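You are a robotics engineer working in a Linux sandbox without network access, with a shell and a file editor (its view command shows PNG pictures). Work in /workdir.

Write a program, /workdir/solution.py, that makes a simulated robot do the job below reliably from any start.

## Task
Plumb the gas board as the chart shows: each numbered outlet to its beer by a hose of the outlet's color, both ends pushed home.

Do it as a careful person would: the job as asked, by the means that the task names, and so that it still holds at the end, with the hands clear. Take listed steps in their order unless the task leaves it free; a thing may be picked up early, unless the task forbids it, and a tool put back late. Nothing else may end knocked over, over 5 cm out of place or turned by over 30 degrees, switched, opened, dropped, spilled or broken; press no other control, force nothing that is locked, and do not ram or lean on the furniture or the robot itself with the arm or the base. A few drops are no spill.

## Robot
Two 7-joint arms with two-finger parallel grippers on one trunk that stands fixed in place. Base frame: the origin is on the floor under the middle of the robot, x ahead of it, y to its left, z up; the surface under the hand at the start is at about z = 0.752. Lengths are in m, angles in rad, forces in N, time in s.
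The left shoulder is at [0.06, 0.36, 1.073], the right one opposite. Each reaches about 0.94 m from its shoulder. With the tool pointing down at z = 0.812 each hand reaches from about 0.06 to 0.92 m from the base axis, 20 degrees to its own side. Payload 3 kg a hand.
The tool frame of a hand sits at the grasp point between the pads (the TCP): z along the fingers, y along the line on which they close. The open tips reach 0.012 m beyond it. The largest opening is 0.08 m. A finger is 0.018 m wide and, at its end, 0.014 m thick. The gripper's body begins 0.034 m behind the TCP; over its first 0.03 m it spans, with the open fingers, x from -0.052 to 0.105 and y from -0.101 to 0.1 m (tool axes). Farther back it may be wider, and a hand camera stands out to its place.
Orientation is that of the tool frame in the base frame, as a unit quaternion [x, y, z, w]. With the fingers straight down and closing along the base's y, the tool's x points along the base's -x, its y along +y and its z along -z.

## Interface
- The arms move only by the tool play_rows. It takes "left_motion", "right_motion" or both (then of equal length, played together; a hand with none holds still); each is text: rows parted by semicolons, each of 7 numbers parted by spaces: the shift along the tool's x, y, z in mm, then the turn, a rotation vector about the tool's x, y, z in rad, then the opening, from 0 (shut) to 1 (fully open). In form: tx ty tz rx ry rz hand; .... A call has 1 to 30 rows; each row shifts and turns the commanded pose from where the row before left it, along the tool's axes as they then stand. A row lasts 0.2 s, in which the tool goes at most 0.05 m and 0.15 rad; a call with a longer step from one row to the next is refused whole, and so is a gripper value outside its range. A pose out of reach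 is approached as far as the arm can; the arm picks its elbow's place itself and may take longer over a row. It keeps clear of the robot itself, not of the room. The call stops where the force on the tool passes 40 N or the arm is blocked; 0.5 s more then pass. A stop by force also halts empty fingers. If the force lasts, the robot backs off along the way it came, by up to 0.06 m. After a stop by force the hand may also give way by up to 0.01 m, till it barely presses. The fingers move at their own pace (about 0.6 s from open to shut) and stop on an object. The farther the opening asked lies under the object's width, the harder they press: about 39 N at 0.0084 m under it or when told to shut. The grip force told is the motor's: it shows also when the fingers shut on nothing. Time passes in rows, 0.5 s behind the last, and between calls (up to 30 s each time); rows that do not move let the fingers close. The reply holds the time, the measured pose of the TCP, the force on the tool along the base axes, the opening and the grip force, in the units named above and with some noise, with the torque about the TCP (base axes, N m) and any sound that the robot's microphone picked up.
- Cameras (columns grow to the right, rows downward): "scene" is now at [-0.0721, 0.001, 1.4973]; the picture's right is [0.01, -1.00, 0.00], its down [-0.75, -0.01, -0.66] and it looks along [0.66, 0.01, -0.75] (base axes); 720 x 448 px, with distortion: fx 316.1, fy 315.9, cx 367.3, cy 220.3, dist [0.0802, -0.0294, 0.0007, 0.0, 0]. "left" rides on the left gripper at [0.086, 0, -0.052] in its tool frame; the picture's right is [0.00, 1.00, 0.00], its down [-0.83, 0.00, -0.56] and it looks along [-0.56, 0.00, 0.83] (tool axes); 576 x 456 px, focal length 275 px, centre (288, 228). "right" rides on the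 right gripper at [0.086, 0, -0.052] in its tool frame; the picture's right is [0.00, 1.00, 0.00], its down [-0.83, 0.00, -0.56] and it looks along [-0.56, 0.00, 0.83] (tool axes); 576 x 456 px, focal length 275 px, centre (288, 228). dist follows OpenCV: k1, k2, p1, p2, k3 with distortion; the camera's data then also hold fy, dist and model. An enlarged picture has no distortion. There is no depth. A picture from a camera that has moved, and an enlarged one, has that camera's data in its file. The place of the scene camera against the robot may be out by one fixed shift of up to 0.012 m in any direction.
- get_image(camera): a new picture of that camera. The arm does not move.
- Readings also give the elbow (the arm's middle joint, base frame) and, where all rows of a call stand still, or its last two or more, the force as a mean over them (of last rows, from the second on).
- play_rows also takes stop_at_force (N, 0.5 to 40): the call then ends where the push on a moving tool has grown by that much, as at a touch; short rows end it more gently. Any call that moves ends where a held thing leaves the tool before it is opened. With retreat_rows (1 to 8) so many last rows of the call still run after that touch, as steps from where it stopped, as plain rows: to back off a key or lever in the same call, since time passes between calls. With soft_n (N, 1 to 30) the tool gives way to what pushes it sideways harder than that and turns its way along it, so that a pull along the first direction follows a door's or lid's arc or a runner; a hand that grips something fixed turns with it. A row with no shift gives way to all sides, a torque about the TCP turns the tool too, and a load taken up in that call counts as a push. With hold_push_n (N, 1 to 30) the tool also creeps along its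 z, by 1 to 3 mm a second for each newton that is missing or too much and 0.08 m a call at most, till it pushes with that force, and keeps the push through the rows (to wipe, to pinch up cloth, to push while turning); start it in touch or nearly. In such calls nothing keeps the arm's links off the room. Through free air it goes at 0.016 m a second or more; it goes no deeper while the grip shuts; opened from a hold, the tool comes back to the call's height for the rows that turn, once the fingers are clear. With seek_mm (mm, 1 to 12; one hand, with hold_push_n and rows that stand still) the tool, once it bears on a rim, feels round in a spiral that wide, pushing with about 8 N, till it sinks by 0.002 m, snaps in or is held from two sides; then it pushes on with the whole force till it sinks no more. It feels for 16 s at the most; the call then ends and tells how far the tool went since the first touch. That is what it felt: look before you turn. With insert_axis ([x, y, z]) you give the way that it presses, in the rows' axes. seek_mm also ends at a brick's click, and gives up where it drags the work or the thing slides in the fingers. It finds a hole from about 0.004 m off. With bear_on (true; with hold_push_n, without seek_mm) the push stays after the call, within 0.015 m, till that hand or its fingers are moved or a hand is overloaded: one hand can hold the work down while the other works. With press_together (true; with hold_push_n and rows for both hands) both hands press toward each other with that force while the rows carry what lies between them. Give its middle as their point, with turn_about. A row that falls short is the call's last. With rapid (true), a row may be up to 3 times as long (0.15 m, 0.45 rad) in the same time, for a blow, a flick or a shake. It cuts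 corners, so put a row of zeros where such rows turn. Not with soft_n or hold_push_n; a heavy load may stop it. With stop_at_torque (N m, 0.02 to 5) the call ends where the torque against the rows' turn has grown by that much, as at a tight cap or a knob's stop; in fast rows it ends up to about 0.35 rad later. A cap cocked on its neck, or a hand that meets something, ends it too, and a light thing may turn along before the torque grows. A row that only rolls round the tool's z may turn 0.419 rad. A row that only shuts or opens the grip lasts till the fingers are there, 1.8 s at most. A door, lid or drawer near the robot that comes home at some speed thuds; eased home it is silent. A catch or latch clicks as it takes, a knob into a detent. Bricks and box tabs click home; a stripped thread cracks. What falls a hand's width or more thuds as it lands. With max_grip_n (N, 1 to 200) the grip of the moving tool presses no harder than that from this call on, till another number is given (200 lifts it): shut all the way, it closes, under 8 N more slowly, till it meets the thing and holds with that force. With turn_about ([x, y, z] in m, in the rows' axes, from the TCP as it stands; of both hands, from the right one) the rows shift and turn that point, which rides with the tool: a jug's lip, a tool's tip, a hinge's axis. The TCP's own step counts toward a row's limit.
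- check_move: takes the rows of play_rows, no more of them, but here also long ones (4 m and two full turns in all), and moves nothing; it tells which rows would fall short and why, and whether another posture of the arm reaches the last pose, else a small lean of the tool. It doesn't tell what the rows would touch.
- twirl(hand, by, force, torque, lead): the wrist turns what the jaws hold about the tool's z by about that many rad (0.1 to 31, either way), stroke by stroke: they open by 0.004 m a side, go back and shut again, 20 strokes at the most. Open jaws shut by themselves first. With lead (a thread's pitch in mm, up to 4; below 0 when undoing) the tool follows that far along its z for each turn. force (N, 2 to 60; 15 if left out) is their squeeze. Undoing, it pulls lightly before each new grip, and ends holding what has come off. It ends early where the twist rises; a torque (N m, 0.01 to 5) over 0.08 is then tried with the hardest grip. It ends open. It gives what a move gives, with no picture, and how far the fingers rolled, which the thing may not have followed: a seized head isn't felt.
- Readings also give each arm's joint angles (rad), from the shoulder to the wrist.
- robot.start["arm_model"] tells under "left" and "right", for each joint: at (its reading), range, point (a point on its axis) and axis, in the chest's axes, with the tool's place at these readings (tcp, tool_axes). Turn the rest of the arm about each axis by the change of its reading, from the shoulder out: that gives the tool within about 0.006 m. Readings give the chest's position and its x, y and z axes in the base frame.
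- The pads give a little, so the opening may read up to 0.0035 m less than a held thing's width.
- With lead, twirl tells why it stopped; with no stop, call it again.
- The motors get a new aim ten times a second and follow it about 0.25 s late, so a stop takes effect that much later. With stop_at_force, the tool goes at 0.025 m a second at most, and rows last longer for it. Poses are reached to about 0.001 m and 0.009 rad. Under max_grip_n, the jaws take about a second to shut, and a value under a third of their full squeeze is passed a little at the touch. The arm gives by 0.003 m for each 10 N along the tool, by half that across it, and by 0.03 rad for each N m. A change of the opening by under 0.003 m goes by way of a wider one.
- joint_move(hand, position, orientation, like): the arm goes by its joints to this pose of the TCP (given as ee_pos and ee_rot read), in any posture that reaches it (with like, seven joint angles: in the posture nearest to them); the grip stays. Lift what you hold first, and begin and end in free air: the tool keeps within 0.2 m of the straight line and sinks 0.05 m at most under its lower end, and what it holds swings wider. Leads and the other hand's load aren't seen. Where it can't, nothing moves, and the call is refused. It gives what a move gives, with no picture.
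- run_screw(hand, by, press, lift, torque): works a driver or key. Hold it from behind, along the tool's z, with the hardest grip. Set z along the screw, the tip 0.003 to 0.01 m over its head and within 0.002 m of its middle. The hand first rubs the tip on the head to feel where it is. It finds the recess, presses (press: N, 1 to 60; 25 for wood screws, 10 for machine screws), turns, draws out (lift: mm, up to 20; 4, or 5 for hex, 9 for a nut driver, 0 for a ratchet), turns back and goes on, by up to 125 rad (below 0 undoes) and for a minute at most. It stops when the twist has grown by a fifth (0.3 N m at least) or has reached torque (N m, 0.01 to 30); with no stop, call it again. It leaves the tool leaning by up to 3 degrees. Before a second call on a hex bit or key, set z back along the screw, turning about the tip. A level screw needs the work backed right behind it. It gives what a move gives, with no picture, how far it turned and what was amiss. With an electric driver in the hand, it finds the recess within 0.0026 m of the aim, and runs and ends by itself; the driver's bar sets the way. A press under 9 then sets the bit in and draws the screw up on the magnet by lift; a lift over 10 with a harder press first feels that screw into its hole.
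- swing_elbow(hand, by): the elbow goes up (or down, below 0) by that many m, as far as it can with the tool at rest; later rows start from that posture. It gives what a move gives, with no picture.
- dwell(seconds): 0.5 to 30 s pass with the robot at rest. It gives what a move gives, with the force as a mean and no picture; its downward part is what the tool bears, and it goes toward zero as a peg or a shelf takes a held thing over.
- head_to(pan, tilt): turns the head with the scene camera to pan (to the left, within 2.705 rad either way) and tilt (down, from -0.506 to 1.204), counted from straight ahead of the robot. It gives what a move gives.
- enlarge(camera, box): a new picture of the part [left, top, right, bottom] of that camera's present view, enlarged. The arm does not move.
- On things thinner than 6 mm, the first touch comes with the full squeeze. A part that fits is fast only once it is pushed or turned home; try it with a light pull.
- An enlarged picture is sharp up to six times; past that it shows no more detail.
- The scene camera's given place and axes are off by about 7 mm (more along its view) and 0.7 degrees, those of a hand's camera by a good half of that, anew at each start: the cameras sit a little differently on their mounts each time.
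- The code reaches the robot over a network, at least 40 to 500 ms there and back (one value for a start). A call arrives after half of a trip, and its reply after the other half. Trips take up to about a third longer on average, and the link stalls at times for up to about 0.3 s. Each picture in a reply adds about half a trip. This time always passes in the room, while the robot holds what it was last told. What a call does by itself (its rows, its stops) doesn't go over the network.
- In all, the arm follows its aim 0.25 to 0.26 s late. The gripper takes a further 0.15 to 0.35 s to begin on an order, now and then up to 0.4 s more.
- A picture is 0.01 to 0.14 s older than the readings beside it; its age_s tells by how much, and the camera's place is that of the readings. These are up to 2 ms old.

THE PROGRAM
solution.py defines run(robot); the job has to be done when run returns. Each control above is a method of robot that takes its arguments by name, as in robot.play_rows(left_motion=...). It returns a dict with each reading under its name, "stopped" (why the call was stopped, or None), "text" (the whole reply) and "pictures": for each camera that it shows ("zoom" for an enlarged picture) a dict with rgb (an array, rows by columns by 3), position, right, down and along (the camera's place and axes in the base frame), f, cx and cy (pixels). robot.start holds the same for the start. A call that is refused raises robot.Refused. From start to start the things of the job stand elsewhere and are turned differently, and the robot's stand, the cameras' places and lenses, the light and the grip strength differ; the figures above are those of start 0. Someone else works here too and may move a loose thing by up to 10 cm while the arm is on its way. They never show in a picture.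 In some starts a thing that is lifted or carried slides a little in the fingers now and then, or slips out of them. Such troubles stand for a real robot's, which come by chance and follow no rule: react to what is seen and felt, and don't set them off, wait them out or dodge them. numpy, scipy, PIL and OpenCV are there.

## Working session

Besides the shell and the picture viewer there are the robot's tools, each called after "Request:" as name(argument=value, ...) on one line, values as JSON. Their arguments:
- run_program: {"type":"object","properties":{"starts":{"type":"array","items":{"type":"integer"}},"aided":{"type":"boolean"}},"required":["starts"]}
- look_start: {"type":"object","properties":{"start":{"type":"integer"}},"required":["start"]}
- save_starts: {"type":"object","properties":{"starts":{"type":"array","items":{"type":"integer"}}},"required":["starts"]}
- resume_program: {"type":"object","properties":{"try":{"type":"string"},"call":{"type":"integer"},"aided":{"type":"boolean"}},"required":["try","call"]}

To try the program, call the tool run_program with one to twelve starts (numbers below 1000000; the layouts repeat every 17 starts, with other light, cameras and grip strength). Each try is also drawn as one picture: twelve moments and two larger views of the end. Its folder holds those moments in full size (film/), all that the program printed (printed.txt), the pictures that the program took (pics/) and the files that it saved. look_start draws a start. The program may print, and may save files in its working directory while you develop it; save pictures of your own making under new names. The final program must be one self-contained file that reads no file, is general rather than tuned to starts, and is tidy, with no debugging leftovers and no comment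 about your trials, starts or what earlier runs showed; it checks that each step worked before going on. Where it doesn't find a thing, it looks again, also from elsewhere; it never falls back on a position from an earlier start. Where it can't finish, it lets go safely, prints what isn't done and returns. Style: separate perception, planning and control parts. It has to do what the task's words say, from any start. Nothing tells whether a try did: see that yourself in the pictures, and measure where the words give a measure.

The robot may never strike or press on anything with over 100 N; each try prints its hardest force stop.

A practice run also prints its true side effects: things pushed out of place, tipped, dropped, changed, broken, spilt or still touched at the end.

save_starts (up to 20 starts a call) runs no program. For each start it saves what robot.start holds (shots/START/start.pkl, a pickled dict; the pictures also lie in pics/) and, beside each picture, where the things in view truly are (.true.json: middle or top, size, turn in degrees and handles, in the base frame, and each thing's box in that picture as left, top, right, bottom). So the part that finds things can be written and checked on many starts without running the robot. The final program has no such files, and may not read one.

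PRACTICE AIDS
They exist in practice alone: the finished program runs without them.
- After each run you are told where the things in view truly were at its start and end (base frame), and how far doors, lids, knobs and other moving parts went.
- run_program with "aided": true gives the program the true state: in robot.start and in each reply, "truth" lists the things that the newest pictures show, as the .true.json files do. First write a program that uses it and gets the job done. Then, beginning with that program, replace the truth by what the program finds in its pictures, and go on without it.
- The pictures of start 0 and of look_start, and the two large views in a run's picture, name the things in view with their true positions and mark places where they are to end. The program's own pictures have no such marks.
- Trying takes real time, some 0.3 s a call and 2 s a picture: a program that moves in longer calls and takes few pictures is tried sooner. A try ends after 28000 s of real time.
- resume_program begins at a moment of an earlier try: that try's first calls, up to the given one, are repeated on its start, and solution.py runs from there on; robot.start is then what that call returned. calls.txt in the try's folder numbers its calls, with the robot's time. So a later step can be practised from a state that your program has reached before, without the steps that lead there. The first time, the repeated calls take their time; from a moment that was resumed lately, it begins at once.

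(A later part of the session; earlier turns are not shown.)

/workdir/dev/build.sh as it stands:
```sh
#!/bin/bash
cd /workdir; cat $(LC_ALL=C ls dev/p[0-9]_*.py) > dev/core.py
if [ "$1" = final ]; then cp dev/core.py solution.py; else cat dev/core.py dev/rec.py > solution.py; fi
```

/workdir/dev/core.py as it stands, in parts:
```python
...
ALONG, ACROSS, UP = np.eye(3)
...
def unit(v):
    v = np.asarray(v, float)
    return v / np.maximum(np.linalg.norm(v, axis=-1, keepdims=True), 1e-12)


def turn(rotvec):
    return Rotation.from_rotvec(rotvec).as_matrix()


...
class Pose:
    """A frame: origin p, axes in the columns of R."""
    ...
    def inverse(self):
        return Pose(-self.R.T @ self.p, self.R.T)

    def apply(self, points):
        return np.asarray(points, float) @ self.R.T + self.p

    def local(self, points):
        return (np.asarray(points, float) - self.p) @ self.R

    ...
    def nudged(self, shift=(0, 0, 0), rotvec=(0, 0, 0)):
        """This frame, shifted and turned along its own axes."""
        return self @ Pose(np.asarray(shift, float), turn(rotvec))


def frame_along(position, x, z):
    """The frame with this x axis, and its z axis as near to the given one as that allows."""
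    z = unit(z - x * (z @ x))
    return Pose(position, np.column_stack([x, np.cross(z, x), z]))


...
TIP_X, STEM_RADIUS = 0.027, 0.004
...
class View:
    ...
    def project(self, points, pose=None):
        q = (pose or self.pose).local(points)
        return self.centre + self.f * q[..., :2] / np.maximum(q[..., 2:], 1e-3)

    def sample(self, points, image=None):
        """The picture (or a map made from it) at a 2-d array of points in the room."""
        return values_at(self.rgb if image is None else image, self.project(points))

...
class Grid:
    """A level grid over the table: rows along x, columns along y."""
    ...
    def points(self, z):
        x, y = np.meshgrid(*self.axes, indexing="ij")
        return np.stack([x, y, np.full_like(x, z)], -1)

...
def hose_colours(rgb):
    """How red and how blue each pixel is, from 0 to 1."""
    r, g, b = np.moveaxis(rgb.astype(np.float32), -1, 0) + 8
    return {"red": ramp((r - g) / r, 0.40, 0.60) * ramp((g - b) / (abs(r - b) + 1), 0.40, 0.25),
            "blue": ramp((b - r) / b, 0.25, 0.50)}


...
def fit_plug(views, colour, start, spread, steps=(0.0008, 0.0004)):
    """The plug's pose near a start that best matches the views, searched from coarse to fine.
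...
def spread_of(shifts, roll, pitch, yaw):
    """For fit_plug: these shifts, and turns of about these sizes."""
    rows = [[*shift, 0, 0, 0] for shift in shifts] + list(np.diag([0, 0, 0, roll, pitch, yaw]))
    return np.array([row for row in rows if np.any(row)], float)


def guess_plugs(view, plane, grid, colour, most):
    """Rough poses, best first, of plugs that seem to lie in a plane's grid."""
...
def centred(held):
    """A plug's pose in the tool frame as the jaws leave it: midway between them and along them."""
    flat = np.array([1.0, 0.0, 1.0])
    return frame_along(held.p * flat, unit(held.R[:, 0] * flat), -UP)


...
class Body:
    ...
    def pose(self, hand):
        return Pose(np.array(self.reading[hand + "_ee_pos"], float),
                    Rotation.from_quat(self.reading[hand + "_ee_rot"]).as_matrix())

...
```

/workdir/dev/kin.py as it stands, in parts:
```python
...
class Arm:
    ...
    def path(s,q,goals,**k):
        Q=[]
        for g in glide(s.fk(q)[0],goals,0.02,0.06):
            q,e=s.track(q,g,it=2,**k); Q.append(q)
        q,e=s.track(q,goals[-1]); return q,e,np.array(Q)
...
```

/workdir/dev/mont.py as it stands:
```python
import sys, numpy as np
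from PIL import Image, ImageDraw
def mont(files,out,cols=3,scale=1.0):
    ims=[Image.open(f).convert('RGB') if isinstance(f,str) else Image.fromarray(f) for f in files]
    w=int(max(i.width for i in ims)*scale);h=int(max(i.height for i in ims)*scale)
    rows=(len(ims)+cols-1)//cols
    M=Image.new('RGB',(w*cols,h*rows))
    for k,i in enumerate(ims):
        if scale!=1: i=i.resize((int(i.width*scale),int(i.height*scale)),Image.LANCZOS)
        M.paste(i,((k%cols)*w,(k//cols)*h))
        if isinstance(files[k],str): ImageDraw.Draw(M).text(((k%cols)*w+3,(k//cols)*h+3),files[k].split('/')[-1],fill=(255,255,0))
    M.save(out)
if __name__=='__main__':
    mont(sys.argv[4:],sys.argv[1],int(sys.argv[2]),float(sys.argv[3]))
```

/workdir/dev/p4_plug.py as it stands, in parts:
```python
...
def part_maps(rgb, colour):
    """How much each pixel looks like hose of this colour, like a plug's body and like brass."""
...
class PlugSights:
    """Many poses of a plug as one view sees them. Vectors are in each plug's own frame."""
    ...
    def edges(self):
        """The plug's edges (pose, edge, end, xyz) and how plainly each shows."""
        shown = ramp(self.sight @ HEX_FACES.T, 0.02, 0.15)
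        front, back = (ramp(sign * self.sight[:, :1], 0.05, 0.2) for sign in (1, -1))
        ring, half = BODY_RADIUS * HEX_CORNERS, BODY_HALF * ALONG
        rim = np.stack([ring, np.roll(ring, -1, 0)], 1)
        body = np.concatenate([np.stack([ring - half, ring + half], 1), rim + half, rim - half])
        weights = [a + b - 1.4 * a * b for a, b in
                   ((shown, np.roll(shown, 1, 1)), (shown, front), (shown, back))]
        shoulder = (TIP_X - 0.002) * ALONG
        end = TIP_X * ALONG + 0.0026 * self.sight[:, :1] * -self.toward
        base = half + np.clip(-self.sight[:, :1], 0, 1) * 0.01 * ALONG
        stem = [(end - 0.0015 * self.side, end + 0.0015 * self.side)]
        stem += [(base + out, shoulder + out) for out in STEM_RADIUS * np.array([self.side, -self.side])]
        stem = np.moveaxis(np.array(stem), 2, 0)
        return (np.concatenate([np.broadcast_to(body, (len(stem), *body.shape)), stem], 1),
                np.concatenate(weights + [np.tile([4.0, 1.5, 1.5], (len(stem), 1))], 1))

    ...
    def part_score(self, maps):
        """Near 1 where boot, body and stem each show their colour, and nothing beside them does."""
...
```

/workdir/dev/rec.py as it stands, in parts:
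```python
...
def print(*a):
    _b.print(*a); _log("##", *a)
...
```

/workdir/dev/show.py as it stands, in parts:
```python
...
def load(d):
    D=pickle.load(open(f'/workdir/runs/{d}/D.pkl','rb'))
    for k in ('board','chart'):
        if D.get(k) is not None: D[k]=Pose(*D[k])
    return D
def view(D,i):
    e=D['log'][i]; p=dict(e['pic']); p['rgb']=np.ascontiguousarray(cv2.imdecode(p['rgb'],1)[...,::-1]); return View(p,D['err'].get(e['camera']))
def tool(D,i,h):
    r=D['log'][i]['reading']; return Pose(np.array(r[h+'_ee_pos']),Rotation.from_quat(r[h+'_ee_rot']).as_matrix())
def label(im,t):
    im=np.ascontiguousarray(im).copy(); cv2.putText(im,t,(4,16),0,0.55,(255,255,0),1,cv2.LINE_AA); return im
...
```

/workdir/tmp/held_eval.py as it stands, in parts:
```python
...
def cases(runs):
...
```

View /workdir/tmp/m.png

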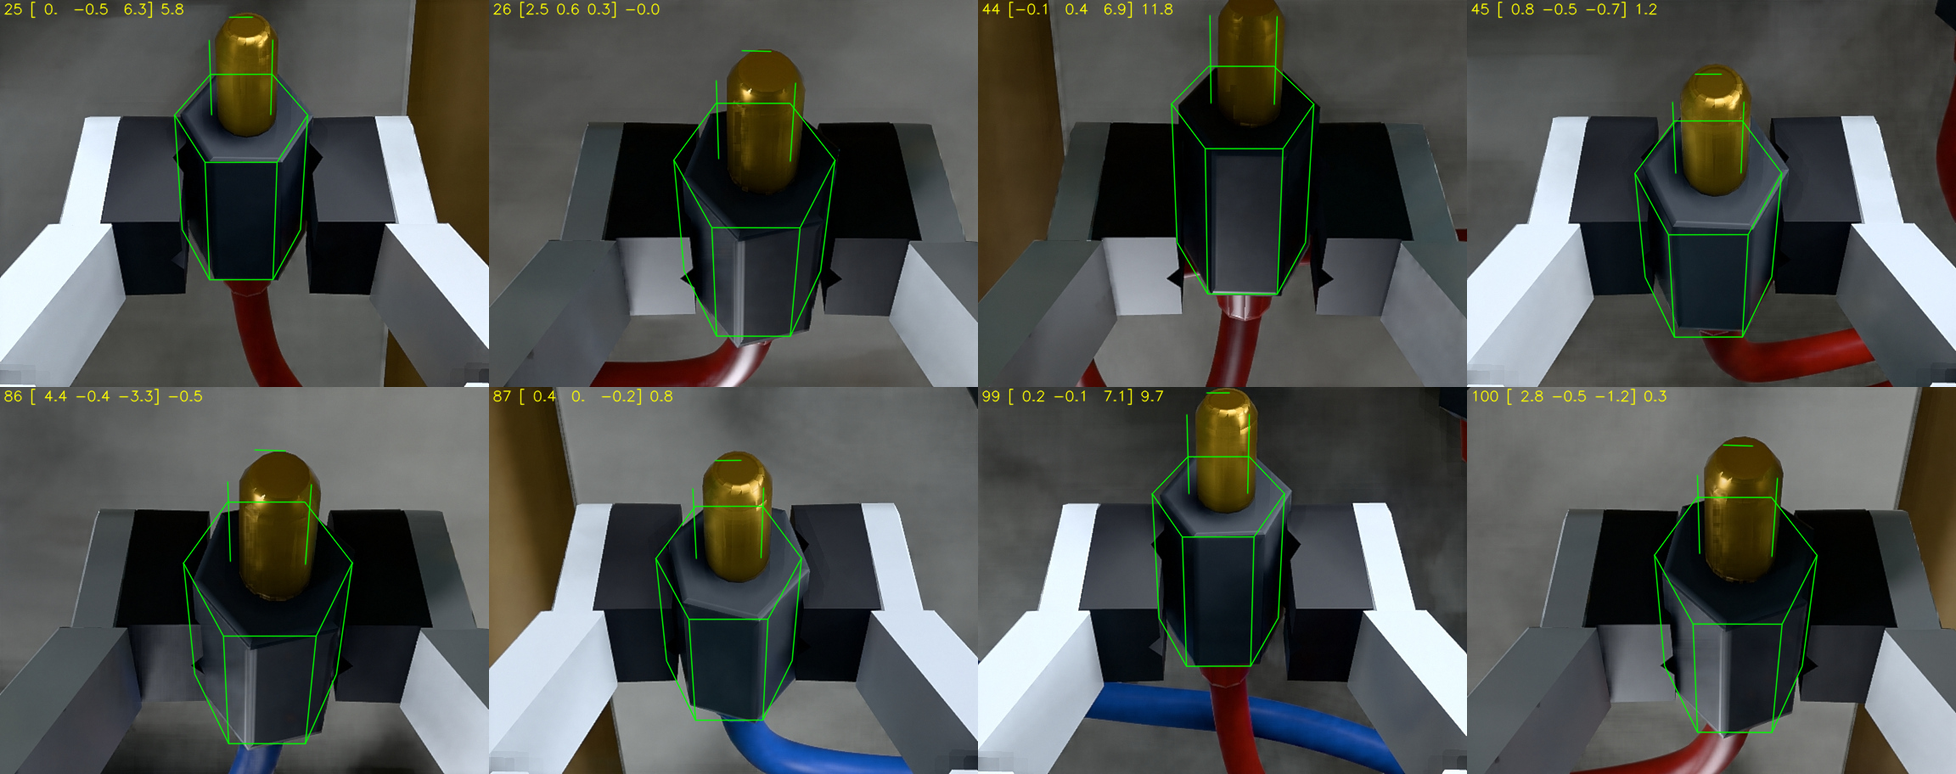

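```bash
cd /workdir; cat > tmp/held2.py <<'EOF'
import sys; sys.path.insert(0,'/workdir/tmp')
from held_eval import *
import core, time
C=cases(['010_start2','010_start8','010_start16'])
def colour(v):
    c=hose_colours(v.rgb[300:,230:350]); return max(c,key=lambda k:c[k].sum())
def colour_t(e,T):
    return min((t for t in e['truth'] if 'plug' in t['name']),key=lambda t:np.linalg.norm(t['centre']-T.p))['name'].split()[0]
def ev(fn,off=(0,0,0),show=False):
    E=[]
    for r,D,i,h,T,q,good in C:
        if not good: continue
        v=view(D,i); q=centred(q)
        if v.project((T@q).apply([TIP_X,0,0]))[1]<25: continue
        rng=np.random.default_rng(i)
        s=q.nudged(np.array([1,0,1])*rng.normal(size=3)*off[0],[0,rng.normal()*off[1],0])
        f,sc=fn(v,T,colour_t(D['log'][i],T),s)
        tip=f.apply([TIP_X,0,0])-q.apply([TIP_X,0,0])
        E.append([*(1000*(f.p-q.p))[[0,2]],1000*q.local(f.apply([TIP_X,0,0]))[2],np.degrees(np.arcsin(f.R[2,0])-np.arcsin(q.R[2,0])),sc])
        if show: print(r,i,h,np.round(E[-1],2))
    E=np.array(E); print(len(E),'mean',E.mean(0).round(2),'sd',E.std(0).round(2),'max',abs(E).max(0).round(1), 'minscore',E[:,-1].min().round(2))
def mk(sxz,sy,pitch,yaw,steps=(0.0006,0.0002)):
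    def fn(v,T,c,s):
        p=fit_plug([v],c,T@s,spread_of(np.diag([sxz,sy,sxz])@T.R.T,0.4,pitch,yaw),steps)
        return centred(T.inverse()@p.pose),p.score
    return fn
if __name__=='__main__':
    for a in [(0.002,0.0003,0.08,0.01),(0.002,0.001,0.08,0.01),(0.002,0.001,0.08,0.03),(0.001,0.001,0.04,0.02)]:
        print(a); ev(mk(*a),(0.001,0.03)); ev(mk(*a),(0.003,0.1))
EOF
python3 tmp/held2.py
```

```text
(0.002, 0.0003, 0.08, 0.01)
41 mean [-0.6   0.57 -1.04  0.98  0.8 ] sd [0.95 0.75 1.11 1.29 0.12] max [3.  2.3 2.9 5.3 1. ] minscore 0.59
41 mean [-0.43  0.52 -0.93  0.87  0.8 ] sd [1.07 0.92 1.25 1.1  0.12] max [3.5 2.4 3.1 2.7 1. ] minscore 0.58
(0.002, 0.001, 0.08, 0.01)
41 mean [-0.74  0.66 -1.14  1.    0.81] sd [0.8  0.82 1.13 1.32 0.12] max [2.2 2.6 3.5 5.4 1. ] minscore 0.61
41 mean [-0.53  0.64 -0.99  0.72  0.8 ] sd [1.08 0.87 1.38 2.22 0.13] max [ 3.3  2.3  3.4 11.1  1. ] minscore 0.56
(0.002, 0.001, 0.08, 0.03)
41 mean [-0.69  0.58 -1.21  1.33  0.81] sd [0.86 0.83 1.27 2.16 0.13] max [ 2.7  2.2  4.6 13.1  1. ] minscore 0.5
41 mean [-0.72  0.61 -1.2   1.25  0.81] sd [0.93 0.93 1.04 1.64 0.12] max [2.6 2.7 3.  9.3 1. ] minscore 0.59
(0.001, 0.001, 0.04, 0.02)
41 mean [-0.41  0.46 -0.84  0.8   0.8 ] sd [0.58 0.76 0.96 1.1  0.12] max [1.6 2.9 3.4 5.1 1. ] minscore 0.59
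41 mean [-0.34  0.29 -0.33  0.1   0.78] sd [2.13 2.1  3.57 3.55 0.14] max [ 6.8 10.  18.5 18.4  1. ] minscore 0.39
```

```bash
cd /workdir; ls runs/010_start2 runs/010_start2/film; python3 dev/show.py 010_start2 2 1.0 122 101 102 4
```

```text
runs/010_start2:
D.pkl
calls.txt
film
film.png
log.txt
pics
printed.txt
solution.py

runs/010_start2/film:
00_0s.png
01_34s.png
02_53s.png
03_95s.png
04_142s.png
05_204s.png
06_258s.png
07_365s.png
08_509s.png
09_666s.png
10_740s.png
11_858s.png
```

View /workdir/tmp/m.png

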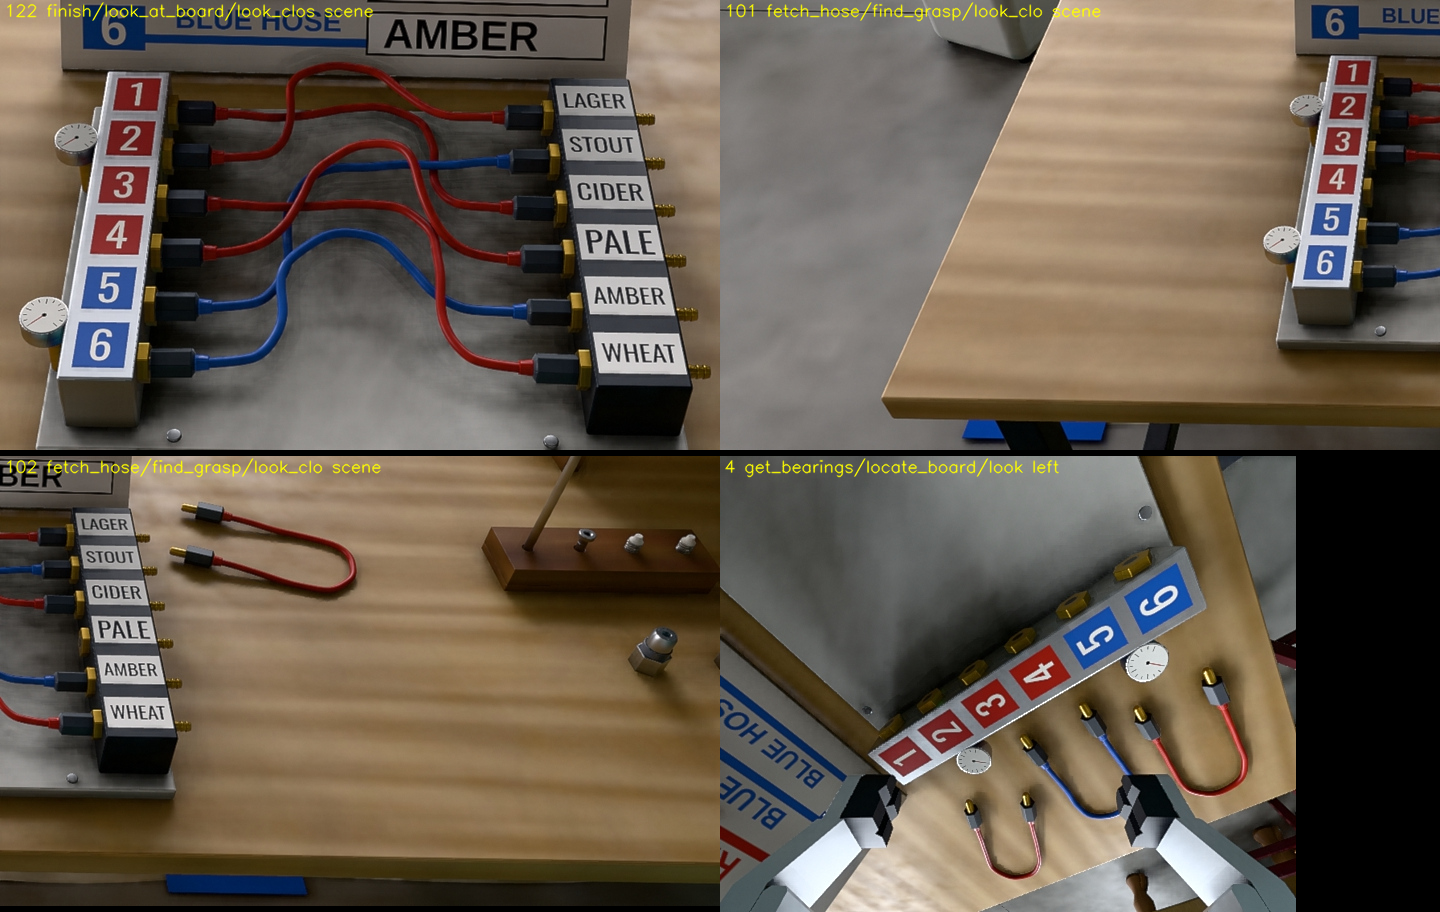

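```bash
cd /workdir; cat > tmp/v.py <<'EOF'
import sys; sys.path.insert(0,'/workdir/dev')
from show import *
ims=[]
for a in sys.argv[3:]:
    r,idx=a.split(':'); D=load(r)
    for i in map(int,idx.split(',')): ims.append(label(view(D,i).rgb,f"{r[4:]} {i} {D['log'][i]['tag'][:22]} {D['log'][i]['camera']}"))
mont(ims,'/workdir/tmp/m.png',int(sys.argv[1]),float(sys.argv[2]))
EOF
python3 tmp/v.py 4 0.75 010_start2:32,33,38,39 010_start8:73,75,76,78 010_start16:57,58,76,77; grep -E "##|held_plug|hanging_plugs|refit_spot|picture" runs/010_start8/log.txt | awk '/picture/{p=p" "$4; next}{print p": "$0; p=""}' | cut -c1-200 | sed -n 22,42p
```

```text
 50:        held_plug 0.2s (array([ 2.3,  0. , -1.2]), 0.6, 'was', array([ 1. ,  0. , -0.8]), 'err [ 0.2  0.4 -0.3] tilt 65/65')
 51:        held_plug 0.1s (array([-0.6,  0. ,  7.9]), 12.8, 'was', array([-0.1,  0. ,  8.4]), 'err [ 0.5 -1.7 -1.9] tilt 88/89')
 52:        held_plug 0.2s (array([ 2.4,  0. , -0.9]), 1.1, 'was', array([ 2.3,  0. , -1.2]), 'err [-0.1  0.8 -0.7] tilt 89/90')
 53 54 55 56:        refit_spot 0.2s (True, (array([ 0.0004, -0.0002, -0.0007]), array([-0.0546,  0.9982,  0.0256]), 'err [ 0.5 -0.7 -1.1] tilt 91/90'))
 57:        held_plug 0.1s (array([-0.4,  0. ,  7.3]), 12.2, 'was', array([ 0.3, -0. ,  6.9]), 'err [-1.  -1.5 -0.8] tilt 89/90')
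 58 59:        hanging_plugs 1.3s [(0.88, array([-0.0017,  0.056 , -0.0031]), array([-0.4679,  0.1577, -0.8696]), 'err [ 1.   1.1 -0.5] tilt 30/30')]
 60 61:        held_plug 0.1s (array([0.4, 0. , 1.1]), 3.4, 'was', array([2., 0., 0.]), 'err [ 1.2 -0.5  1. ] tilt 29/30')
 62:        held_plug 0.2s (array([-2.5, -0. , 10.2]), 11.0, 'was', array([-0.4,  0. ,  7.3]), 'err [ 3.   0.5 -4.4] tilt 91/93')
 63:        held_plug 0.1s (array([0.2, 0. , 2.3]), 2.4, 'was', array([0.4, 0. , 1.1]), 'err [ 0.2 -2.6 -0.7] tilt 66/67')
 64:        held_plug 0.1s (array([0.1, 0. , 8.1]), 10.4, 'was', array([-2.5, -0. , 10.2]), 'err [-0.2  0.9 -1.6] tilt 90/92')
 65:        held_plug 0.2s (array([0.2, 0. , 1.6]), 2.0, 'was', array([0.2, 0. , 2.3]), 'err [ 0.3 -2.  -0.6] tilt 91/92')
 66 67 68 69:        refit_spot 0.0s (False, (array([-0.0037, -0.0004,  0.0043]), array([-0.0157,  0.9999,  0.    ]), 'err [-2.  49.6 -0.9] tilt 90/90'))
 70 71:        hanging_plugs 1.4s [(0.75, array([ 0.0359,  0.0077, -0.0063]), array([-0.4923, -0.0341, -0.8697]), 'err [-0.3  7.3  3.3] tilt 30/28')]
 72 73:        held_plug 0.1s (array([0.4, 0. , 0.1]), 3.9, 'was', array([2., 0., 0.]), 'err [2.1 2.5 3.4] tilt 28/28')
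 74:        held_plug 0.1s (array([-0.3,  0. ,  0.2]), 4.6, 'was', array([0.4, 0. , 0.1]), 'err [1.4 3.1 3.8] tilt 27/28')
 75 76:        hanging_plugs 1.3s []
: ## Setback: no plug is seen to hang from the hose
 77:        held_plug 0.2s (array([ 2.7, -0. , -0.8]), 0.4, 'was', array([-0.3,  0. ,  0.2]), 'err [ 1.7  0.2 -1.1] tilt 94/96')
 78 79:        hanging_plugs 1.7s [(0.85, array([0.0015, 0.0618, 0.0139]), array([-0.4795,  0.2395, -0.8442]), 'err [ 0.2 -0.9  0.6] tilt 32/33')]
 80 81:        held_plug 0.1s (array([-0.3,  0. ,  2.3]), 4.1, 'was', array([2., 0., 0.]), 'err [ 1.1 -2.1  1.7] tilt 31/33')
 82:        held_plug 0.2s (array([ 4.1, -0. , -1.8]), -1.5, 'was', array([ 2.7, -0. , -0.8]), 'err [ 0.3  0.2 -0.1] tilt 92/92')
```

View /workdir/tmp/m.png

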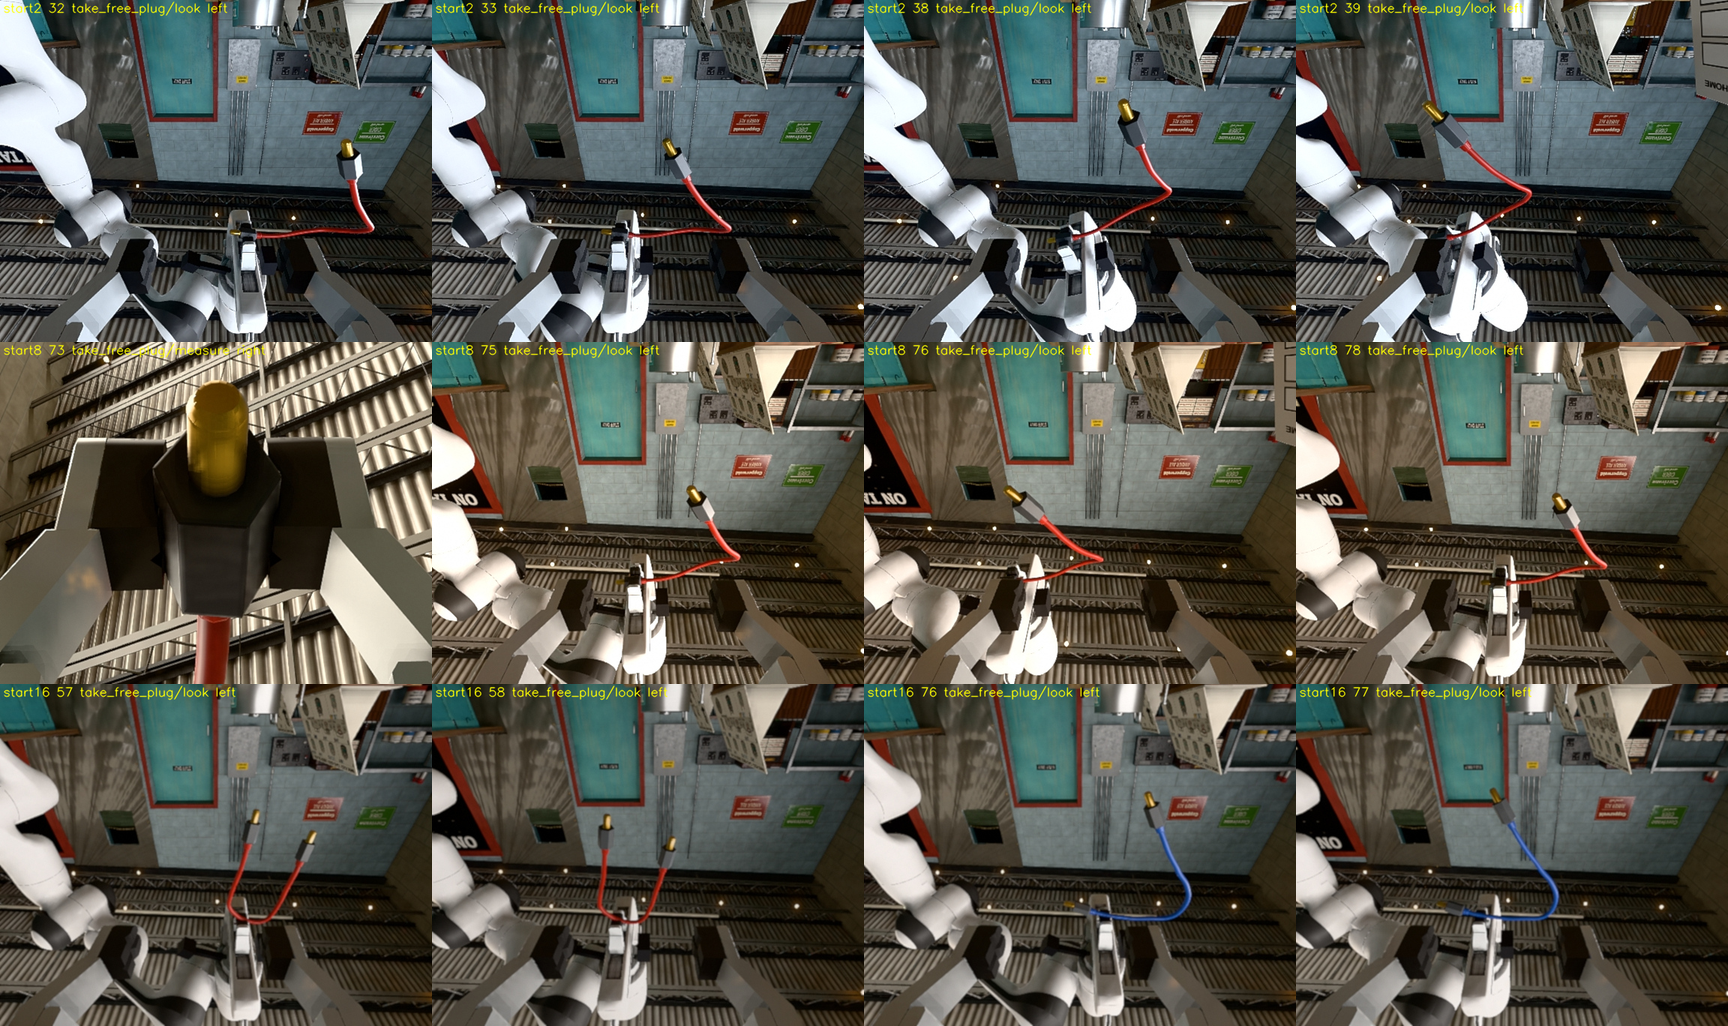

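```bash
cd /workdir; cat > tmp/hang.py <<'EOF'
import sys; sys.path.insert(0,'/workdir/dev')
from show import *
import core
def cases(runs):
    for r in runs:
        D=load(r); L=D['log']
        for i in range(len(L)-1):
            if L[i]['tag']==L[i+1]['tag']=='take_free_plug/look' and L[i-1]['tag']!='take_free_plug/look':
                h=L[i]['camera']; T=[tool(D,k,h) for k in (i,i+1)]
                way=T[0].R[:,2]; near=(T[0].p+T[1].p)/2+0.16*way
                vs=[view(D,i),view(D,i+1)]
                tr=[t for t in L[i]['truth'] if 'plug' in t['name'] and t['centre'][2]>0.9]
                yield r,i,vs,near,way,tr
if __name__=='__main__':
  for r,i,vs,near,way,tr in cases(['010_start2','010_start8','010_start16']):
    if (r[9:],i) not in (('2',32),('2',35),('2',51),('2',58),('8',75),('16',57)): continue
    col='blue' if (r[9:],i) in (('2',51),('2',58)) else 'red'
    print(r,i,[(np.round(t['centre']-near,3),t['tilt']) for t in tr])
    for depth in (0,-0.05,0.05):
        plane=frame_along(near+depth*way,UP,-way)
        for g in guess_plugs(vs[-1],plane,Grid((-0.1,-0.13),(0.12,0.13),0.002),col,3):
            ray=unit(g.p-vs[-1].pose.p)
            p=fit_plug(vs[-1:],col,g,spread_of([ray*0.02,*np.eye(3)*0.002],0.4,0.3,0.15),(0.0008,))
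            p2=fit_plug(vs,col,p.pose,spread_of([ray*0.01,*np.eye(3)*0.001],0.4,0.15,0.1))
            print('  ',depth,np.round(g.p-near,3),np.round(g.R[:,0],2),'->',np.round(p.pose.p-near,3),np.round(p.pose.R[:,0],2),round(p.score,2),'->',np.round(p2.pose.p-near,3),round(p2.score,2))
EOF
python3 tmp/hang.py
```

```text
010_start2 32 [(array([0.   , 0.   , 0.172]), 79), (array([0.072, 0.054, 0.009]), 28)]
   0 [-0.039  0.    -0.099] [-0.74  0.   -0.67] -> [-0.041 -0.007 -0.096] [-0.82  0.09 -0.57] 0.26 -> [-0.041 -0.006 -0.095] 0.15
   0 [ 0.079 -0.     0.057] [-0.74  0.   -0.67] -> [0.077 0.012 0.049] [-0.71  0.09 -0.69] 0.42 -> [0.077 0.012 0.049] 0.03
   0 [ 0.053 -0.    -0.061] [ 0.74 -0.    0.67] -> [ 0.051 -0.013 -0.058] [ 0.76 -0.19  0.62] 0.4 -> [ 0.051 -0.012 -0.058] 0.16
   -0.05 [0.015 0.05  0.11 ] [-0.99  0.   -0.1 ] -> [0.012 0.03  0.135] [-0.98 -0.19  0.05] 0.62 -> [0.004 0.004 0.169] 0.49
   -0.05 [-0.092  0.05   0.031] [0. 0. 1.] -> [-0.101  0.04   0.036] [-0.02 -0.02  1.  ] 0.43 -> [-0.092  0.05   0.029] 0.07
   -0.05 [-0.105  0.05  -0.02 ] [-0.87  0.    0.5 ] -> [-0.106  0.045 -0.017] [-0.88 -0.38  0.29] 0.71 -> [-0.118  0.032 -0.011] 0.1
   0.05 [-0.057 -0.05  -0.106] [-0.87  0.   -0.5 ] -> [-0.048 -0.028 -0.108] [-0.77  0.1  -0.63] 0.27 -> [-0.058 -0.053 -0.11 ] 0.24
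   0.05 [-0.051 -0.05  -0.099] [-0.41  0.   -0.91] -> [-0.063 -0.078 -0.101] [-0.41  0.28 -0.87] 0.26 -> [-0.053 -0.054 -0.099] 0.2
   0.05 [ 0.052 -0.05  -0.085] [ 0.74 -0.   -0.67] -> [ 0.053 -0.053 -0.085] [ 0.86 -0.01 -0.51] 0.35 -> [ 0.053 -0.054 -0.085] 0.07
010_start2 35 [(array([-0.074,  0.001,  0.19 ]), 91), (array([-0.004,  0.058,  0.003]), 30)]
   0 [-0.045 -0.    -0.097] [-0.74 -0.   -0.67] -> [-0.048 -0.008 -0.098] [-0.83  0.03 -0.56] 0.25 -> [-0.054 -0.024 -0.101] 0.17
   0 [-0.034 -0.    -0.007] [0. 0. 1.] -> [-0.048 -0.032  0.009] [0.13 0.47 0.87] 0.34 -> [-0.045 -0.025  0.006] 0.13
   0 [0.022 0.    0.105] [0.21 0.   0.98] -> [ 0.022 -0.004  0.109] [ 0.23 -0.21  0.95] 0.36 -> [ 0.022 -0.009  0.113] 0.02
   -0.05 [-0.114  0.05  -0.013] [-0.95 -0.   -0.31] -> [-0.104  0.06  -0.019] [-0.93 -0.09 -0.36] 0.55 -> [-0.12   0.046 -0.013] 0.1
   -0.05 [-0.111  0.05  -0.023] [-0.74 -0.    0.67] -> [-0.115  0.046 -0.02 ] [-0.89  0.    0.45] 0.63 -> [-0.11   0.051 -0.022] 0.14
   -0.05 [-0.11   0.05  -0.004] [-0.59 -0.    0.81] -> [-0.129  0.029  0.011] [-0.29  0.28  0.91] 0.36 -> [-0.114  0.046  0.002] 0.11
   0.05 [-0.062 -0.05  -0.103] [-0.74 -0.   -0.67] -> [-0.073 -0.079 -0.105] [-0.77 -0.07 -0.63] 0.3 -> [-0.073 -0.079 -0.106] 0.13
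   0.05 [-0.035 -0.05   0.088] [-0.87 -0.   -0.5 ] -> [-0.039 -0.07   0.103] [-0.91 -0.02 -0.42] 0.43 -> [-0.043 -0.083  0.112] 0.08
   0.05 [-0.05  -0.05   0.021] [0. 0. 1.] -> [-0.045 -0.038  0.019] [0.19 0.35 0.92] 0.53 -> [-0.052 -0.055  0.026] 0.28
010_start2 51 []
   0 [-0.085 -0.    -0.104] [ 0.87  0.   -0.5 ] -> [-0.073  0.022 -0.103] [ 0.78  0.2  -0.6 ] 0.26 -> [-0.036  0.079 -0.1  ] 0.25
   0 [ 0.057  0.    -0.088] [0.87 0.   0.5 ] -> [ 0.056 -0.006 -0.087] [ 0.8  -0.09  0.6 ] 0.39 -> [ 0.055  0.005 -0.087] 0.21
   0 [-0.124 -0.    -0.072] [-0.59 -0.    0.81] -> [-0.114  0.017 -0.071] [-0.07 -0.33  0.94] 0.56 -> [-0.113  0.018 -0.07 ] 0.23
   -0.05 [0.015 0.05  0.108] [-0.99 -0.   -0.1 ] -> [0.01  0.024 0.141] [-0.98 -0.08 -0.17] 0.65 -> [0.005 0.002 0.169] 0.6
   -0.05 [-0.078  0.05  -0.072] [-0.21 -0.    0.98] -> [-0.079  0.047 -0.071] [-0.17  0.06  0.98] 0.54 -> [-0.099  0.023 -0.069] 0.16
   -0.05 [0.077 0.05  0.012] [-0.41 -0.   -0.91] -> [0.078 0.043 0.015] [-0.46  0.01 -0.89] 0.81 -> [0.076 0.052 0.008] 0.84
   0.05 [ 0.057 -0.05  -0.088] [0.74 0.   0.67] -> [ 0.055 -0.062 -0.086] [0.69 0.15 0.71] 0.38 -> [ 0.055 -0.063 -0.086] 0.15
   0.05 [ 0.096 -0.05   0.084] [-0.59 -0.   -0.81] -> [ 0.102 -0.077  0.104] [-0.55  0.16 -0.82] 0.54 -> [ 0.101 -0.072  0.1  ] 0.04
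010_start2 58 []
   0 [ 0.057  0.    -0.087] [0.74 0.   0.67] -> [ 0.057 -0.006 -0.087] [ 0.8  -0.11  0.59] 0.36 -> [ 0.058 -0.001 -0.088] 0.23
   0 [-0.136 -0.     0.067] [-0.95 -0.   -0.31] -> [-0.152 -0.02   0.08 ] [-0.96 -0.17 -0.24] 0.41 -> [-0.148 -0.015  0.076] 0.02
   0 [-0.09 -0.   -0.1 ] [ 0.59  0.   -0.81] -> [-0.091  0.003 -0.1  ] [ 0.39 -0.15 -0.91] 0.32 -> [-0.098 -0.009 -0.1  ] -0.1
   -0.05 [0.013 0.05  0.11 ] [-0.99 -0.   -0.1 ] -> [0.007 0.026 0.14 ] [-0.97 -0.02 -0.24] 0.63 -> [0.002 0.002 0.169] 0.6
   -0.05 [-0.077  0.05  -0.073] [-0.41 -0.    0.91] -> [-0.079  0.046 -0.07 ] [-0.19  0.06  0.98] 0.55 -> [-0.048  0.088 -0.072] 0.26
   -0.05 [ 0.047  0.05  -0.023] [0.74 0.   0.67] -> [ 0.049  0.072 -0.031] [0.74 0.32 0.6 ] 0.52 -> [ 0.049  0.076 -0.033] 0.08
   0.05 [ 0.059 -0.05  -0.089] [0.74 0.   0.67] -> [ 0.057 -0.076 -0.087] [0.72 0.1  0.69] 0.37 -> [ 0.057 -0.073 -0.087] 0.16
   0.05 [ 0.087 -0.05   0.073] [0.74 0.   0.67] -> [ 0.083 -0.047  0.078] [0.42 0.45 0.79] 0.5 -> [ 0.083 -0.045  0.077] 0.03
   0.05 [ 0.087 -0.05   0.089] [-0.74 -0.   -0.67] -> [ 0.094 -0.071  0.101] [-0.58  0.05 -0.81] 0.47 -> [ 0.093 -0.067  0.098] 0.04
010_start8 75 [(array([-0.075, -0.001,  0.187]), 96), (array([-0.003,  0.063,  0.004]), 34)]
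   0 [ 0.045  0.    -0.065] [0.74 0.   0.67] -> [ 0.044 -0.011 -0.061] [ 0.75 -0.24  0.62] 0.46 -> [ 0.044 -0.015 -0.06 ] 0.15
   0 [-0.038 -0.     0.001] [-0.21 -0.    0.98] -> [-0.038 -0.004  0.005] [-0.07  0.34  0.94] 0.54 -> [-0.038 -0.005  0.005] 0.14
   0 [-0.02  -0.     0.063] [-0.95 -0.   -0.31] -> [-0.026 -0.023  0.079] [-0.96  0.01 -0.28] 0.5 -> [-0.026 -0.023  0.08 ] 0.12
   -0.05 [-0.116  0.05  -0.044] [-0.59 -0.   -0.81] -> [-0.118  0.051 -0.047] [-0.54  0.25 -0.8 ] 0.37 -> [-0.11   0.059 -0.05 ] 0.19
   -0.05 [-0.117  0.05  -0.031] [-0.74 -0.   -0.67] -> [-0.13   0.043 -0.03 ] [-0.71  0.46 -0.53] 0.39 -> [-0.118  0.056 -0.035] 0.32
   -0.05 [-0.119  0.05  -0.015] [-0.87 -0.   -0.5 ] -> [-0.107  0.066 -0.022] [-0.78  0.3  -0.56] 0.48 -> [-0.102  0.072 -0.024] 0.12
   0.05 [ 0.045 -0.05  -0.051] [0.87 0.   0.5 ] -> [ 0.044 -0.032 -0.055] [ 0.84 -0.15  0.52] 0.43 -> [ 0.043 -0.028 -0.054] 0.28
   0.05 [ 0.03  -0.05  -0.103] [ 0.  0. -1.] -> [ 0.031 -0.057 -0.104] [ 0.03  0.02 -1.  ] 0.48 -> [ 0.03  -0.06  -0.103] 0.28
   0.05 [-0.034 -0.05   0.101] [-0.95 -0.   -0.31] -> [-0.038 -0.064  0.114] [-0.97  0.16 -0.19] 0.54 -> [-0.039 -0.068  0.117] 0.12
010_start16 57 [(array([ 0.004, -0.005,  0.022]), 11), (array([ 0.074, -0.006,  0.049]), 13)]
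   0 [0.074 0.    0.057] [ 0.21  0.   -0.98] -> [0.074 0.003 0.054] [ 0.2  -0.04 -0.98] 0.81 -> [ 0.075 -0.011  0.064] 0.15
   0 [0.002 0.    0.029] [ 0.21  0.   -0.98] -> [0.004 0.007 0.024] [ 0.17  0.05 -0.98] 0.85 -> [ 0.002 -0.001  0.029] 0.31
   0 [ 0.021  0.    -0.001] [-0.74 -0.    0.67] -> [ 0.012 -0.02   0.006] [-0.57 -0.16  0.81] 0.42 -> [ 0.015 -0.004 -0.001] 0.13
   -0.05 [-0.106  0.049 -0.017] [-0.95 -0.   -0.31] -> [-0.073  0.088 -0.03 ] [-0.89  0.16 -0.42] 0.47 -> [-0.077  0.088 -0.03 ] 0.14
   -0.05 [0.069 0.05  0.022] [ 0.21  0.   -0.98] -> [0.073 0.01  0.049] [ 0.17  0.04 -0.98] 0.73 -> [0.073 0.007 0.051] 0.12
   -0.05 [-0.109  0.049  0.028] [-0.74 -0.    0.67] -> [-0.107  0.051  0.022] [-0.84 -0.22  0.5 ] 0.51 -> [-0.108  0.05   0.022] 0.12
   0.05 [-0.01  -0.05   0.061] [ 0.21  0.   -0.98] -> [ 0.    -0.007  0.033] [ 0.13 -0.22 -0.97] 0.81 -> [ 0.002 -0.001  0.029] 0.31
   0.05 [ 0.057 -0.05  -0.052] [0.87 0.   0.5 ] -> [ 0.058 -0.018 -0.056] [0.8  0.2  0.57] 0.45 -> [ 0.058 -0.018 -0.056] 0.15
   0.05 [-0.02 -0.05  0.02] [0.59 0.   0.81] -> [-0.014 -0.033  0.013] [ 0.46 -0.05  0.89] 0.47 -> [-0.011 -0.022  0.008] 0.08
```

```bash
cd /workdir; python3 - <<'EOF'
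import re
p='dev/p4_plug.py'; s=open(p).read()
s=s.replace("end = TIP_X * ALONG + 0.0026 * self.sight[:, :1] * -self.toward","end = TIP_X * ALONG - 0.0028 * np.sign(self.sight[:, :1]) * self.toward")
s+='''

def seek_plugs(views, colour, low, high, rises, most=4):
    """The plugs in a box that views from different places agree on.

    rises is the range of the angle by which they may point above the level.
    """
    maps = [cv2.blur(part_maps(view.rgb, colour), (3, 3)) for view in views]

    def agreed(points):
        return np.min([view.sample(points, image) for view, image in zip(views, maps)], 0)

    grid = Grid(low, high, 0.003)
    cells = np.vstack([grid.points(z) for z in np.arange(low[2], high[2], grid.step)])
    boots = cells[agreed(cells)[..., 0] > 0.4]
    if not len(boots):
        return []
    boots = boots[::len(boots) // 8000 + 1]
    axes = np.array([turn(UP * heading) @ turn(-ACROSS * rise) for rise in np.arange(*rises, 0.22)
                     for heading in np.arange(0, 2 * np.pi, 0.22 / np.cos(rise))])
    bodies, stems = (boots[:, None] + reach * axes[:, :, 0] for reach in (0.016, 0.035))
    likely = agreed(stems)[..., 2] + agreed(bodies) @ [-2, 0.5, -1]
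    n, k = np.unravel_index(np.argsort(-likely, None)[:3000], likely.shape)
    centres, axes = bodies[n, k], axes[k]
    scores = np.mean([PlugSights(view, centres, axes).part_score(image) for view, image in zip(views, maps)], 0)
    plugs = []
    while len(plugs) < most and scores.max() > 0.4:
        best = scores.argmax()
        spread = spread_of(np.eye(3) * 0.003, 0.4, 0.15, 0.15)
        plugs.append(fit_plug(views, colour, Pose(centres[best], axes[best]), spread))
        scores[np.linalg.norm(centres - centres[best], axis=1) < 0.014] = 0
    return [plug for plug in plugs if plug.score > 0.58]
'''
open(p,'w').write(s)
EOF
bash dev/build.sh; cat > tmp/hang2.py <<'EOF'
import sys,time; sys.path.insert(0,'/workdir/tmp')
from hang import *
for r,i,vs,near,way,tr in cases(sys.argv[1:]):
    t=time.time(); out=[]
    for col in ('red','blue'):
        out+=seek_plugs(vs,col,near-[0.13,0.11,0.08],near+[0.13,0.11,0.12],(-1.45,-0.3))
    def err(p):
        if not tr: return None
        c=p.pose.apply([0.0025,0,0]); t=min(tr,key=lambda t:np.linalg.norm(c-t['centre'])); return np.round(1000*(c-t['centre']),1)
    print(r,i,f'{time.time()-t:.1f}s',[(p.colour,round(p.score,2),np.round(p.pose.p-near,3),np.round(p.pose.R[:,0],2),err(p)) for p in out])
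EOF
python3 tmp/hang2.py 010_start2 010_start8 010_start16 | sed 's/array//g'
```

```text
010_start2 19 1.2s [('red', 0.81, ([ 0.001, -0.055, -0.004]), ([-0.45, -0.15, -0.88]), ([-0.6,  0.8,  0.3]))]
010_start2 32 1.3s [('red', 0.85, ([0.074, 0.054, 0.011]), ([-0.45,  0.05, -0.89]), ([ 0.4,  0.1, -0.3]))]
010_start2 35 1.1s [('red', 0.83, ([-0.001,  0.056,  0.004]), ([-0.46,  0.15, -0.88]), ([ 1. , -0.8, -0.4]))]
010_start2 38 0.9s [('red', 0.85, ([-0.003,  0.058, -0.024]), ([-0.44,  0.25, -0.86]), ([ 1.1, -0.3, -1. ]))]
010_start2 51 1.7s [('blue', 0.83, ([0.076, 0.052, 0.008]), ([-0.47,  0.09, -0.88]), None)]
010_start2 54 1.1s [('blue', 0.75, ([0.073, 0.057, 0.007]), ([-0.46,  0.09, -0.88]), None)]
010_start2 58 1.4s [('blue', 0.59, ([0.074, 0.052, 0.01 ]), ([-0.46,  0.05, -0.89]), None)]
010_start2 61 0.8s [('blue', 0.91, ([0.003, 0.054, 0.006]), ([-0.46,  0.15, -0.88]), None)]
010_start2 74 1.2s [('blue', 0.71, ([-0.003, -0.054, -0.001]), ([-0.46, -0.2 , -0.87]), ([-0.5,  0.6,  0.7]))]
010_start2 80 0.7s [('blue', 0.91, ([-0.007,  0.047, -0.003]), ([-0.48,  0.15, -0.87]), ([ 0.5, -0.8, -1.2])), ('blue', 0.92, ([-0.007,  0.047, -0.003]), ([-0.48,  0.15, -0.86]), ([ 0.5, -1.3, -0.8]))]
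010_start2 93 0.9s [('red', 0.79, ([ 0.001, -0.055,  0.005]), ([-0.49, -0.13, -0.86]), ([-0.5,  1.9,  0. ]))]
010_start2 106 1.2s [('red', 0.77, ([ 0.001, -0.057, -0.002]), ([-0.47, -0.14, -0.87]), ([ 1.1, -1.7, -0.8])), ('red', 0.75, ([ 0.001, -0.058, -0.001]), ([-0.46, -0.1 , -0.88]), ([ 1.2, -3.3,  0.2]))]
010_start2 114 0.9s [('red', 0.75, ([ 0.003, -0.059,  0.016]), ([-0.43, -0.16, -0.89]), ([-1. ,  1.8,  1.5]))]
010_start8 19 1.3s [('blue', 0.89, ([0.005, 0.055, 0.002]), ([-0.45,  0.17, -0.87]), None)]
010_start8 32 0.9s [('red', 0.77, ([-0.003, -0.054, -0.003]), ([-0.49, -0.12, -0.86]), ([ 0.1,  0.3, -0.5])), ('red', 0.76, ([-0.003, -0.055, -0.003]), ([-0.5 , -0.12, -0.86]), ([ 0.2, -0.5, -0.3])), ('red', 0.77, ([-0.002, -0.053, -0.003]), ([-0.5 , -0.15, -0.86]), ([ 0.2,  1.5, -0.9]))]
010_start8 45 0.9s [('red', 0.86, ([-0.002, -0.055,  0.004]), ([-0.49, -0.14, -0.86]), ([-0.1,  1.3,  0.9]))]
010_start8 58 0.9s [('red', 0.88, ([-0.001,  0.056, -0.003]), ([-0.47,  0.15, -0.87]), ([ 1. ,  0.7, -0.3])), ('red', 0.87, ([-0.001,  0.055, -0.003]), ([-0.47,  0.15, -0.87]), ([ 1.1,  0.5, -0.2]))]
010_start8 70 1.1s [('red', 0.76, ([ 0.037,  0.008, -0.007]), ([-0.48, -0.06, -0.87]), ([2.6, 7.6, 2.3])), ('red', 0.71, ([ 0.038,  0.009, -0.006]), ([-0.48,  0.08, -0.87]), ([3.8, 9.5, 3.8]))]
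010_start8 75 1.0s [('red', 0.83, ([-0.001,  0.062,  0.007]), ([-0.49,  0.25, -0.84]), ([ 0.9, -0.4,  0.7])), ('red', 0.85, ([-0.001,  0.062,  0.007]), ([-0.48,  0.28, -0.83]), ([0.8, 0.1, 0.2]))]
010_start8 78 0.8s [('red', 0.86, ([0.001, 0.062, 0.014]), ([-0.48,  0.24, -0.84]), ([ 0.1, -1. ,  0.7]))]
010_start8 91 1.2s [('blue', 0.82, ([-0.002, -0.052,  0.002]), ([-0.46, -0.14, -0.88]), ([-0.4,  0.9,  1.2]))]
010_start16 19 0.8s [('red', 0.85, ([ 0.001, -0.057, -0.002]), ([-0.45, -0.16, -0.88]), ([-0.2,  0.6,  1. ]))]
010_start16 32 0.4s [('red', 0.82, ([-0.001,  0.06 ,  0.001]), ([-0.46,  0.18, -0.87]), ([0. , 0.3, 1. ]))]
010_start16 45 1.4s [('blue', 0.83, ([-0.004, -0.051, -0.001]), ([-0.45, -0.13, -0.88]), ([0.2, 0.1, 0.3])), ('blue', 0.84, ([-0.003, -0.052, -0.001]), ([-0.46, -0.12, -0.88]), ([ 0.3, -0.8, -0.2]))]
010_start16 57 0.6s []
010_start16 64 0.8s [('red', 0.85, ([ 0.003,  0.052, -0.037]), ([-0.34,  0.21, -0.92]), ([-0.1, -2. ,  1. ])), ('red', 0.85, ([ 0.003,  0.054, -0.037]), ([-0.35,  0.27, -0.9 ]), ([-0.2, -0.1,  1.1])), ('red', 0.83, ([ 0.004,  0.051, -0.037]), ([-0.34,  0.2 , -0.92]), ([-0.1, -2.6,  0.7]))]
010_start16 76 0.6s []
010_start16 81 1.5s [('blue', 0.81, ([-0.005,  0.053, -0.004]), ([-0.48,  0.07, -0.87]), None), ('blue', 0.8, ([-0.005,  0.055, -0.004]), ([-0.49,  0.09, -0.86]), None), ('blue', 0.8, ([-0.005,  0.052, -0.004]), ([-0.49,  0.09, -0.87]), None)]
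010_start16 93 0.8s [('red', 0.85, ([-0.006,  0.013, -0.028]), ([ 0.5 ,  0.  , -0.86]), ([0.8, 2.7, 1.5])), ('red', 0.85, ([-0.006,  0.012, -0.029]), ([ 0.51,  0.03, -0.86]), ([0.6, 1. , 1.1])), ('red', 0.83, ([-0.006,  0.015, -0.028]), ([ 0.51,  0.06, -0.86]), ([0.5, 4. , 2.3]))]
010_start16 101 0.9s [('red', 0.68, ([-0.001, -0.055,  0.008]), ([-0.49, -0.12, -0.87]), ([-0.3,  2.4, -0.6])), ('red', 0.68, ([-0.001, -0.053,  0.008]), ([-0.48, -0.12, -0.87]), ([-0.2,  3.7, -1.1])), ('red', 0.67, ([-0.001, -0.057,  0.009]), ([-0.48, -0.1 , -0.87]), ([-0.4,  0.5,  0.1]))]
```

```bash
cd /workdir; python3 tmp/held2.py
```

```text
(0.002, 0.0003, 0.08, 0.01)
41 mean [-1.02  0.79 -1.24  0.91  0.79] sd [1.39 0.93 1.41 1.58 0.12] max [5.3 3.3 4.4 6.3 1. ] minscore 0.6
41 mean [-0.96  0.75 -1.17  0.86  0.8 ] sd [1.46 0.97 1.4  1.52 0.12] max [4.8 2.8 4.3 5.8 1. ] minscore 0.56
(0.002, 0.001, 0.08, 0.01)
41 mean [-1.03  0.77 -1.12  0.7   0.81] sd [0.93 0.8  1.31 1.58 0.12] max [4.4 2.7 3.6 5.6 1. ] minscore 0.64
41 mean [-1.01  0.88 -1.12  0.46  0.8 ] sd [1.08 0.92 1.49 2.25 0.12] max [2.8 3.4 5.  9.8 1. ] minscore 0.57
(0.002, 0.001, 0.08, 0.03)
41 mean [-1.01  0.74 -1.22  0.97  0.81] sd [0.91 0.84 1.26 1.54 0.12] max [3.1 2.9 3.6 7.4 1. ] minscore 0.58
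41 mean [-1.05  0.75 -1.32  1.17  0.8 ] sd [1.2  0.96 1.37 2.08 0.12] max [ 3.2  2.7  4.8 11.8  1. ] minscore 0.57
(0.001, 0.001, 0.04, 0.02)
41 mean [-0.62  0.53 -0.67  0.28  0.81] sd [0.63 0.85 1.09 1.26 0.12] max [1.8 3.1 2.9 5.1 1. ] minscore 0.57
41 mean [-0.42  0.36 -0.14 -0.48  0.77] sd [2.17 2.16 3.68 3.91 0.15] max [ 5.8 10.  19.  19.4  1. ] minscore 0.36
```

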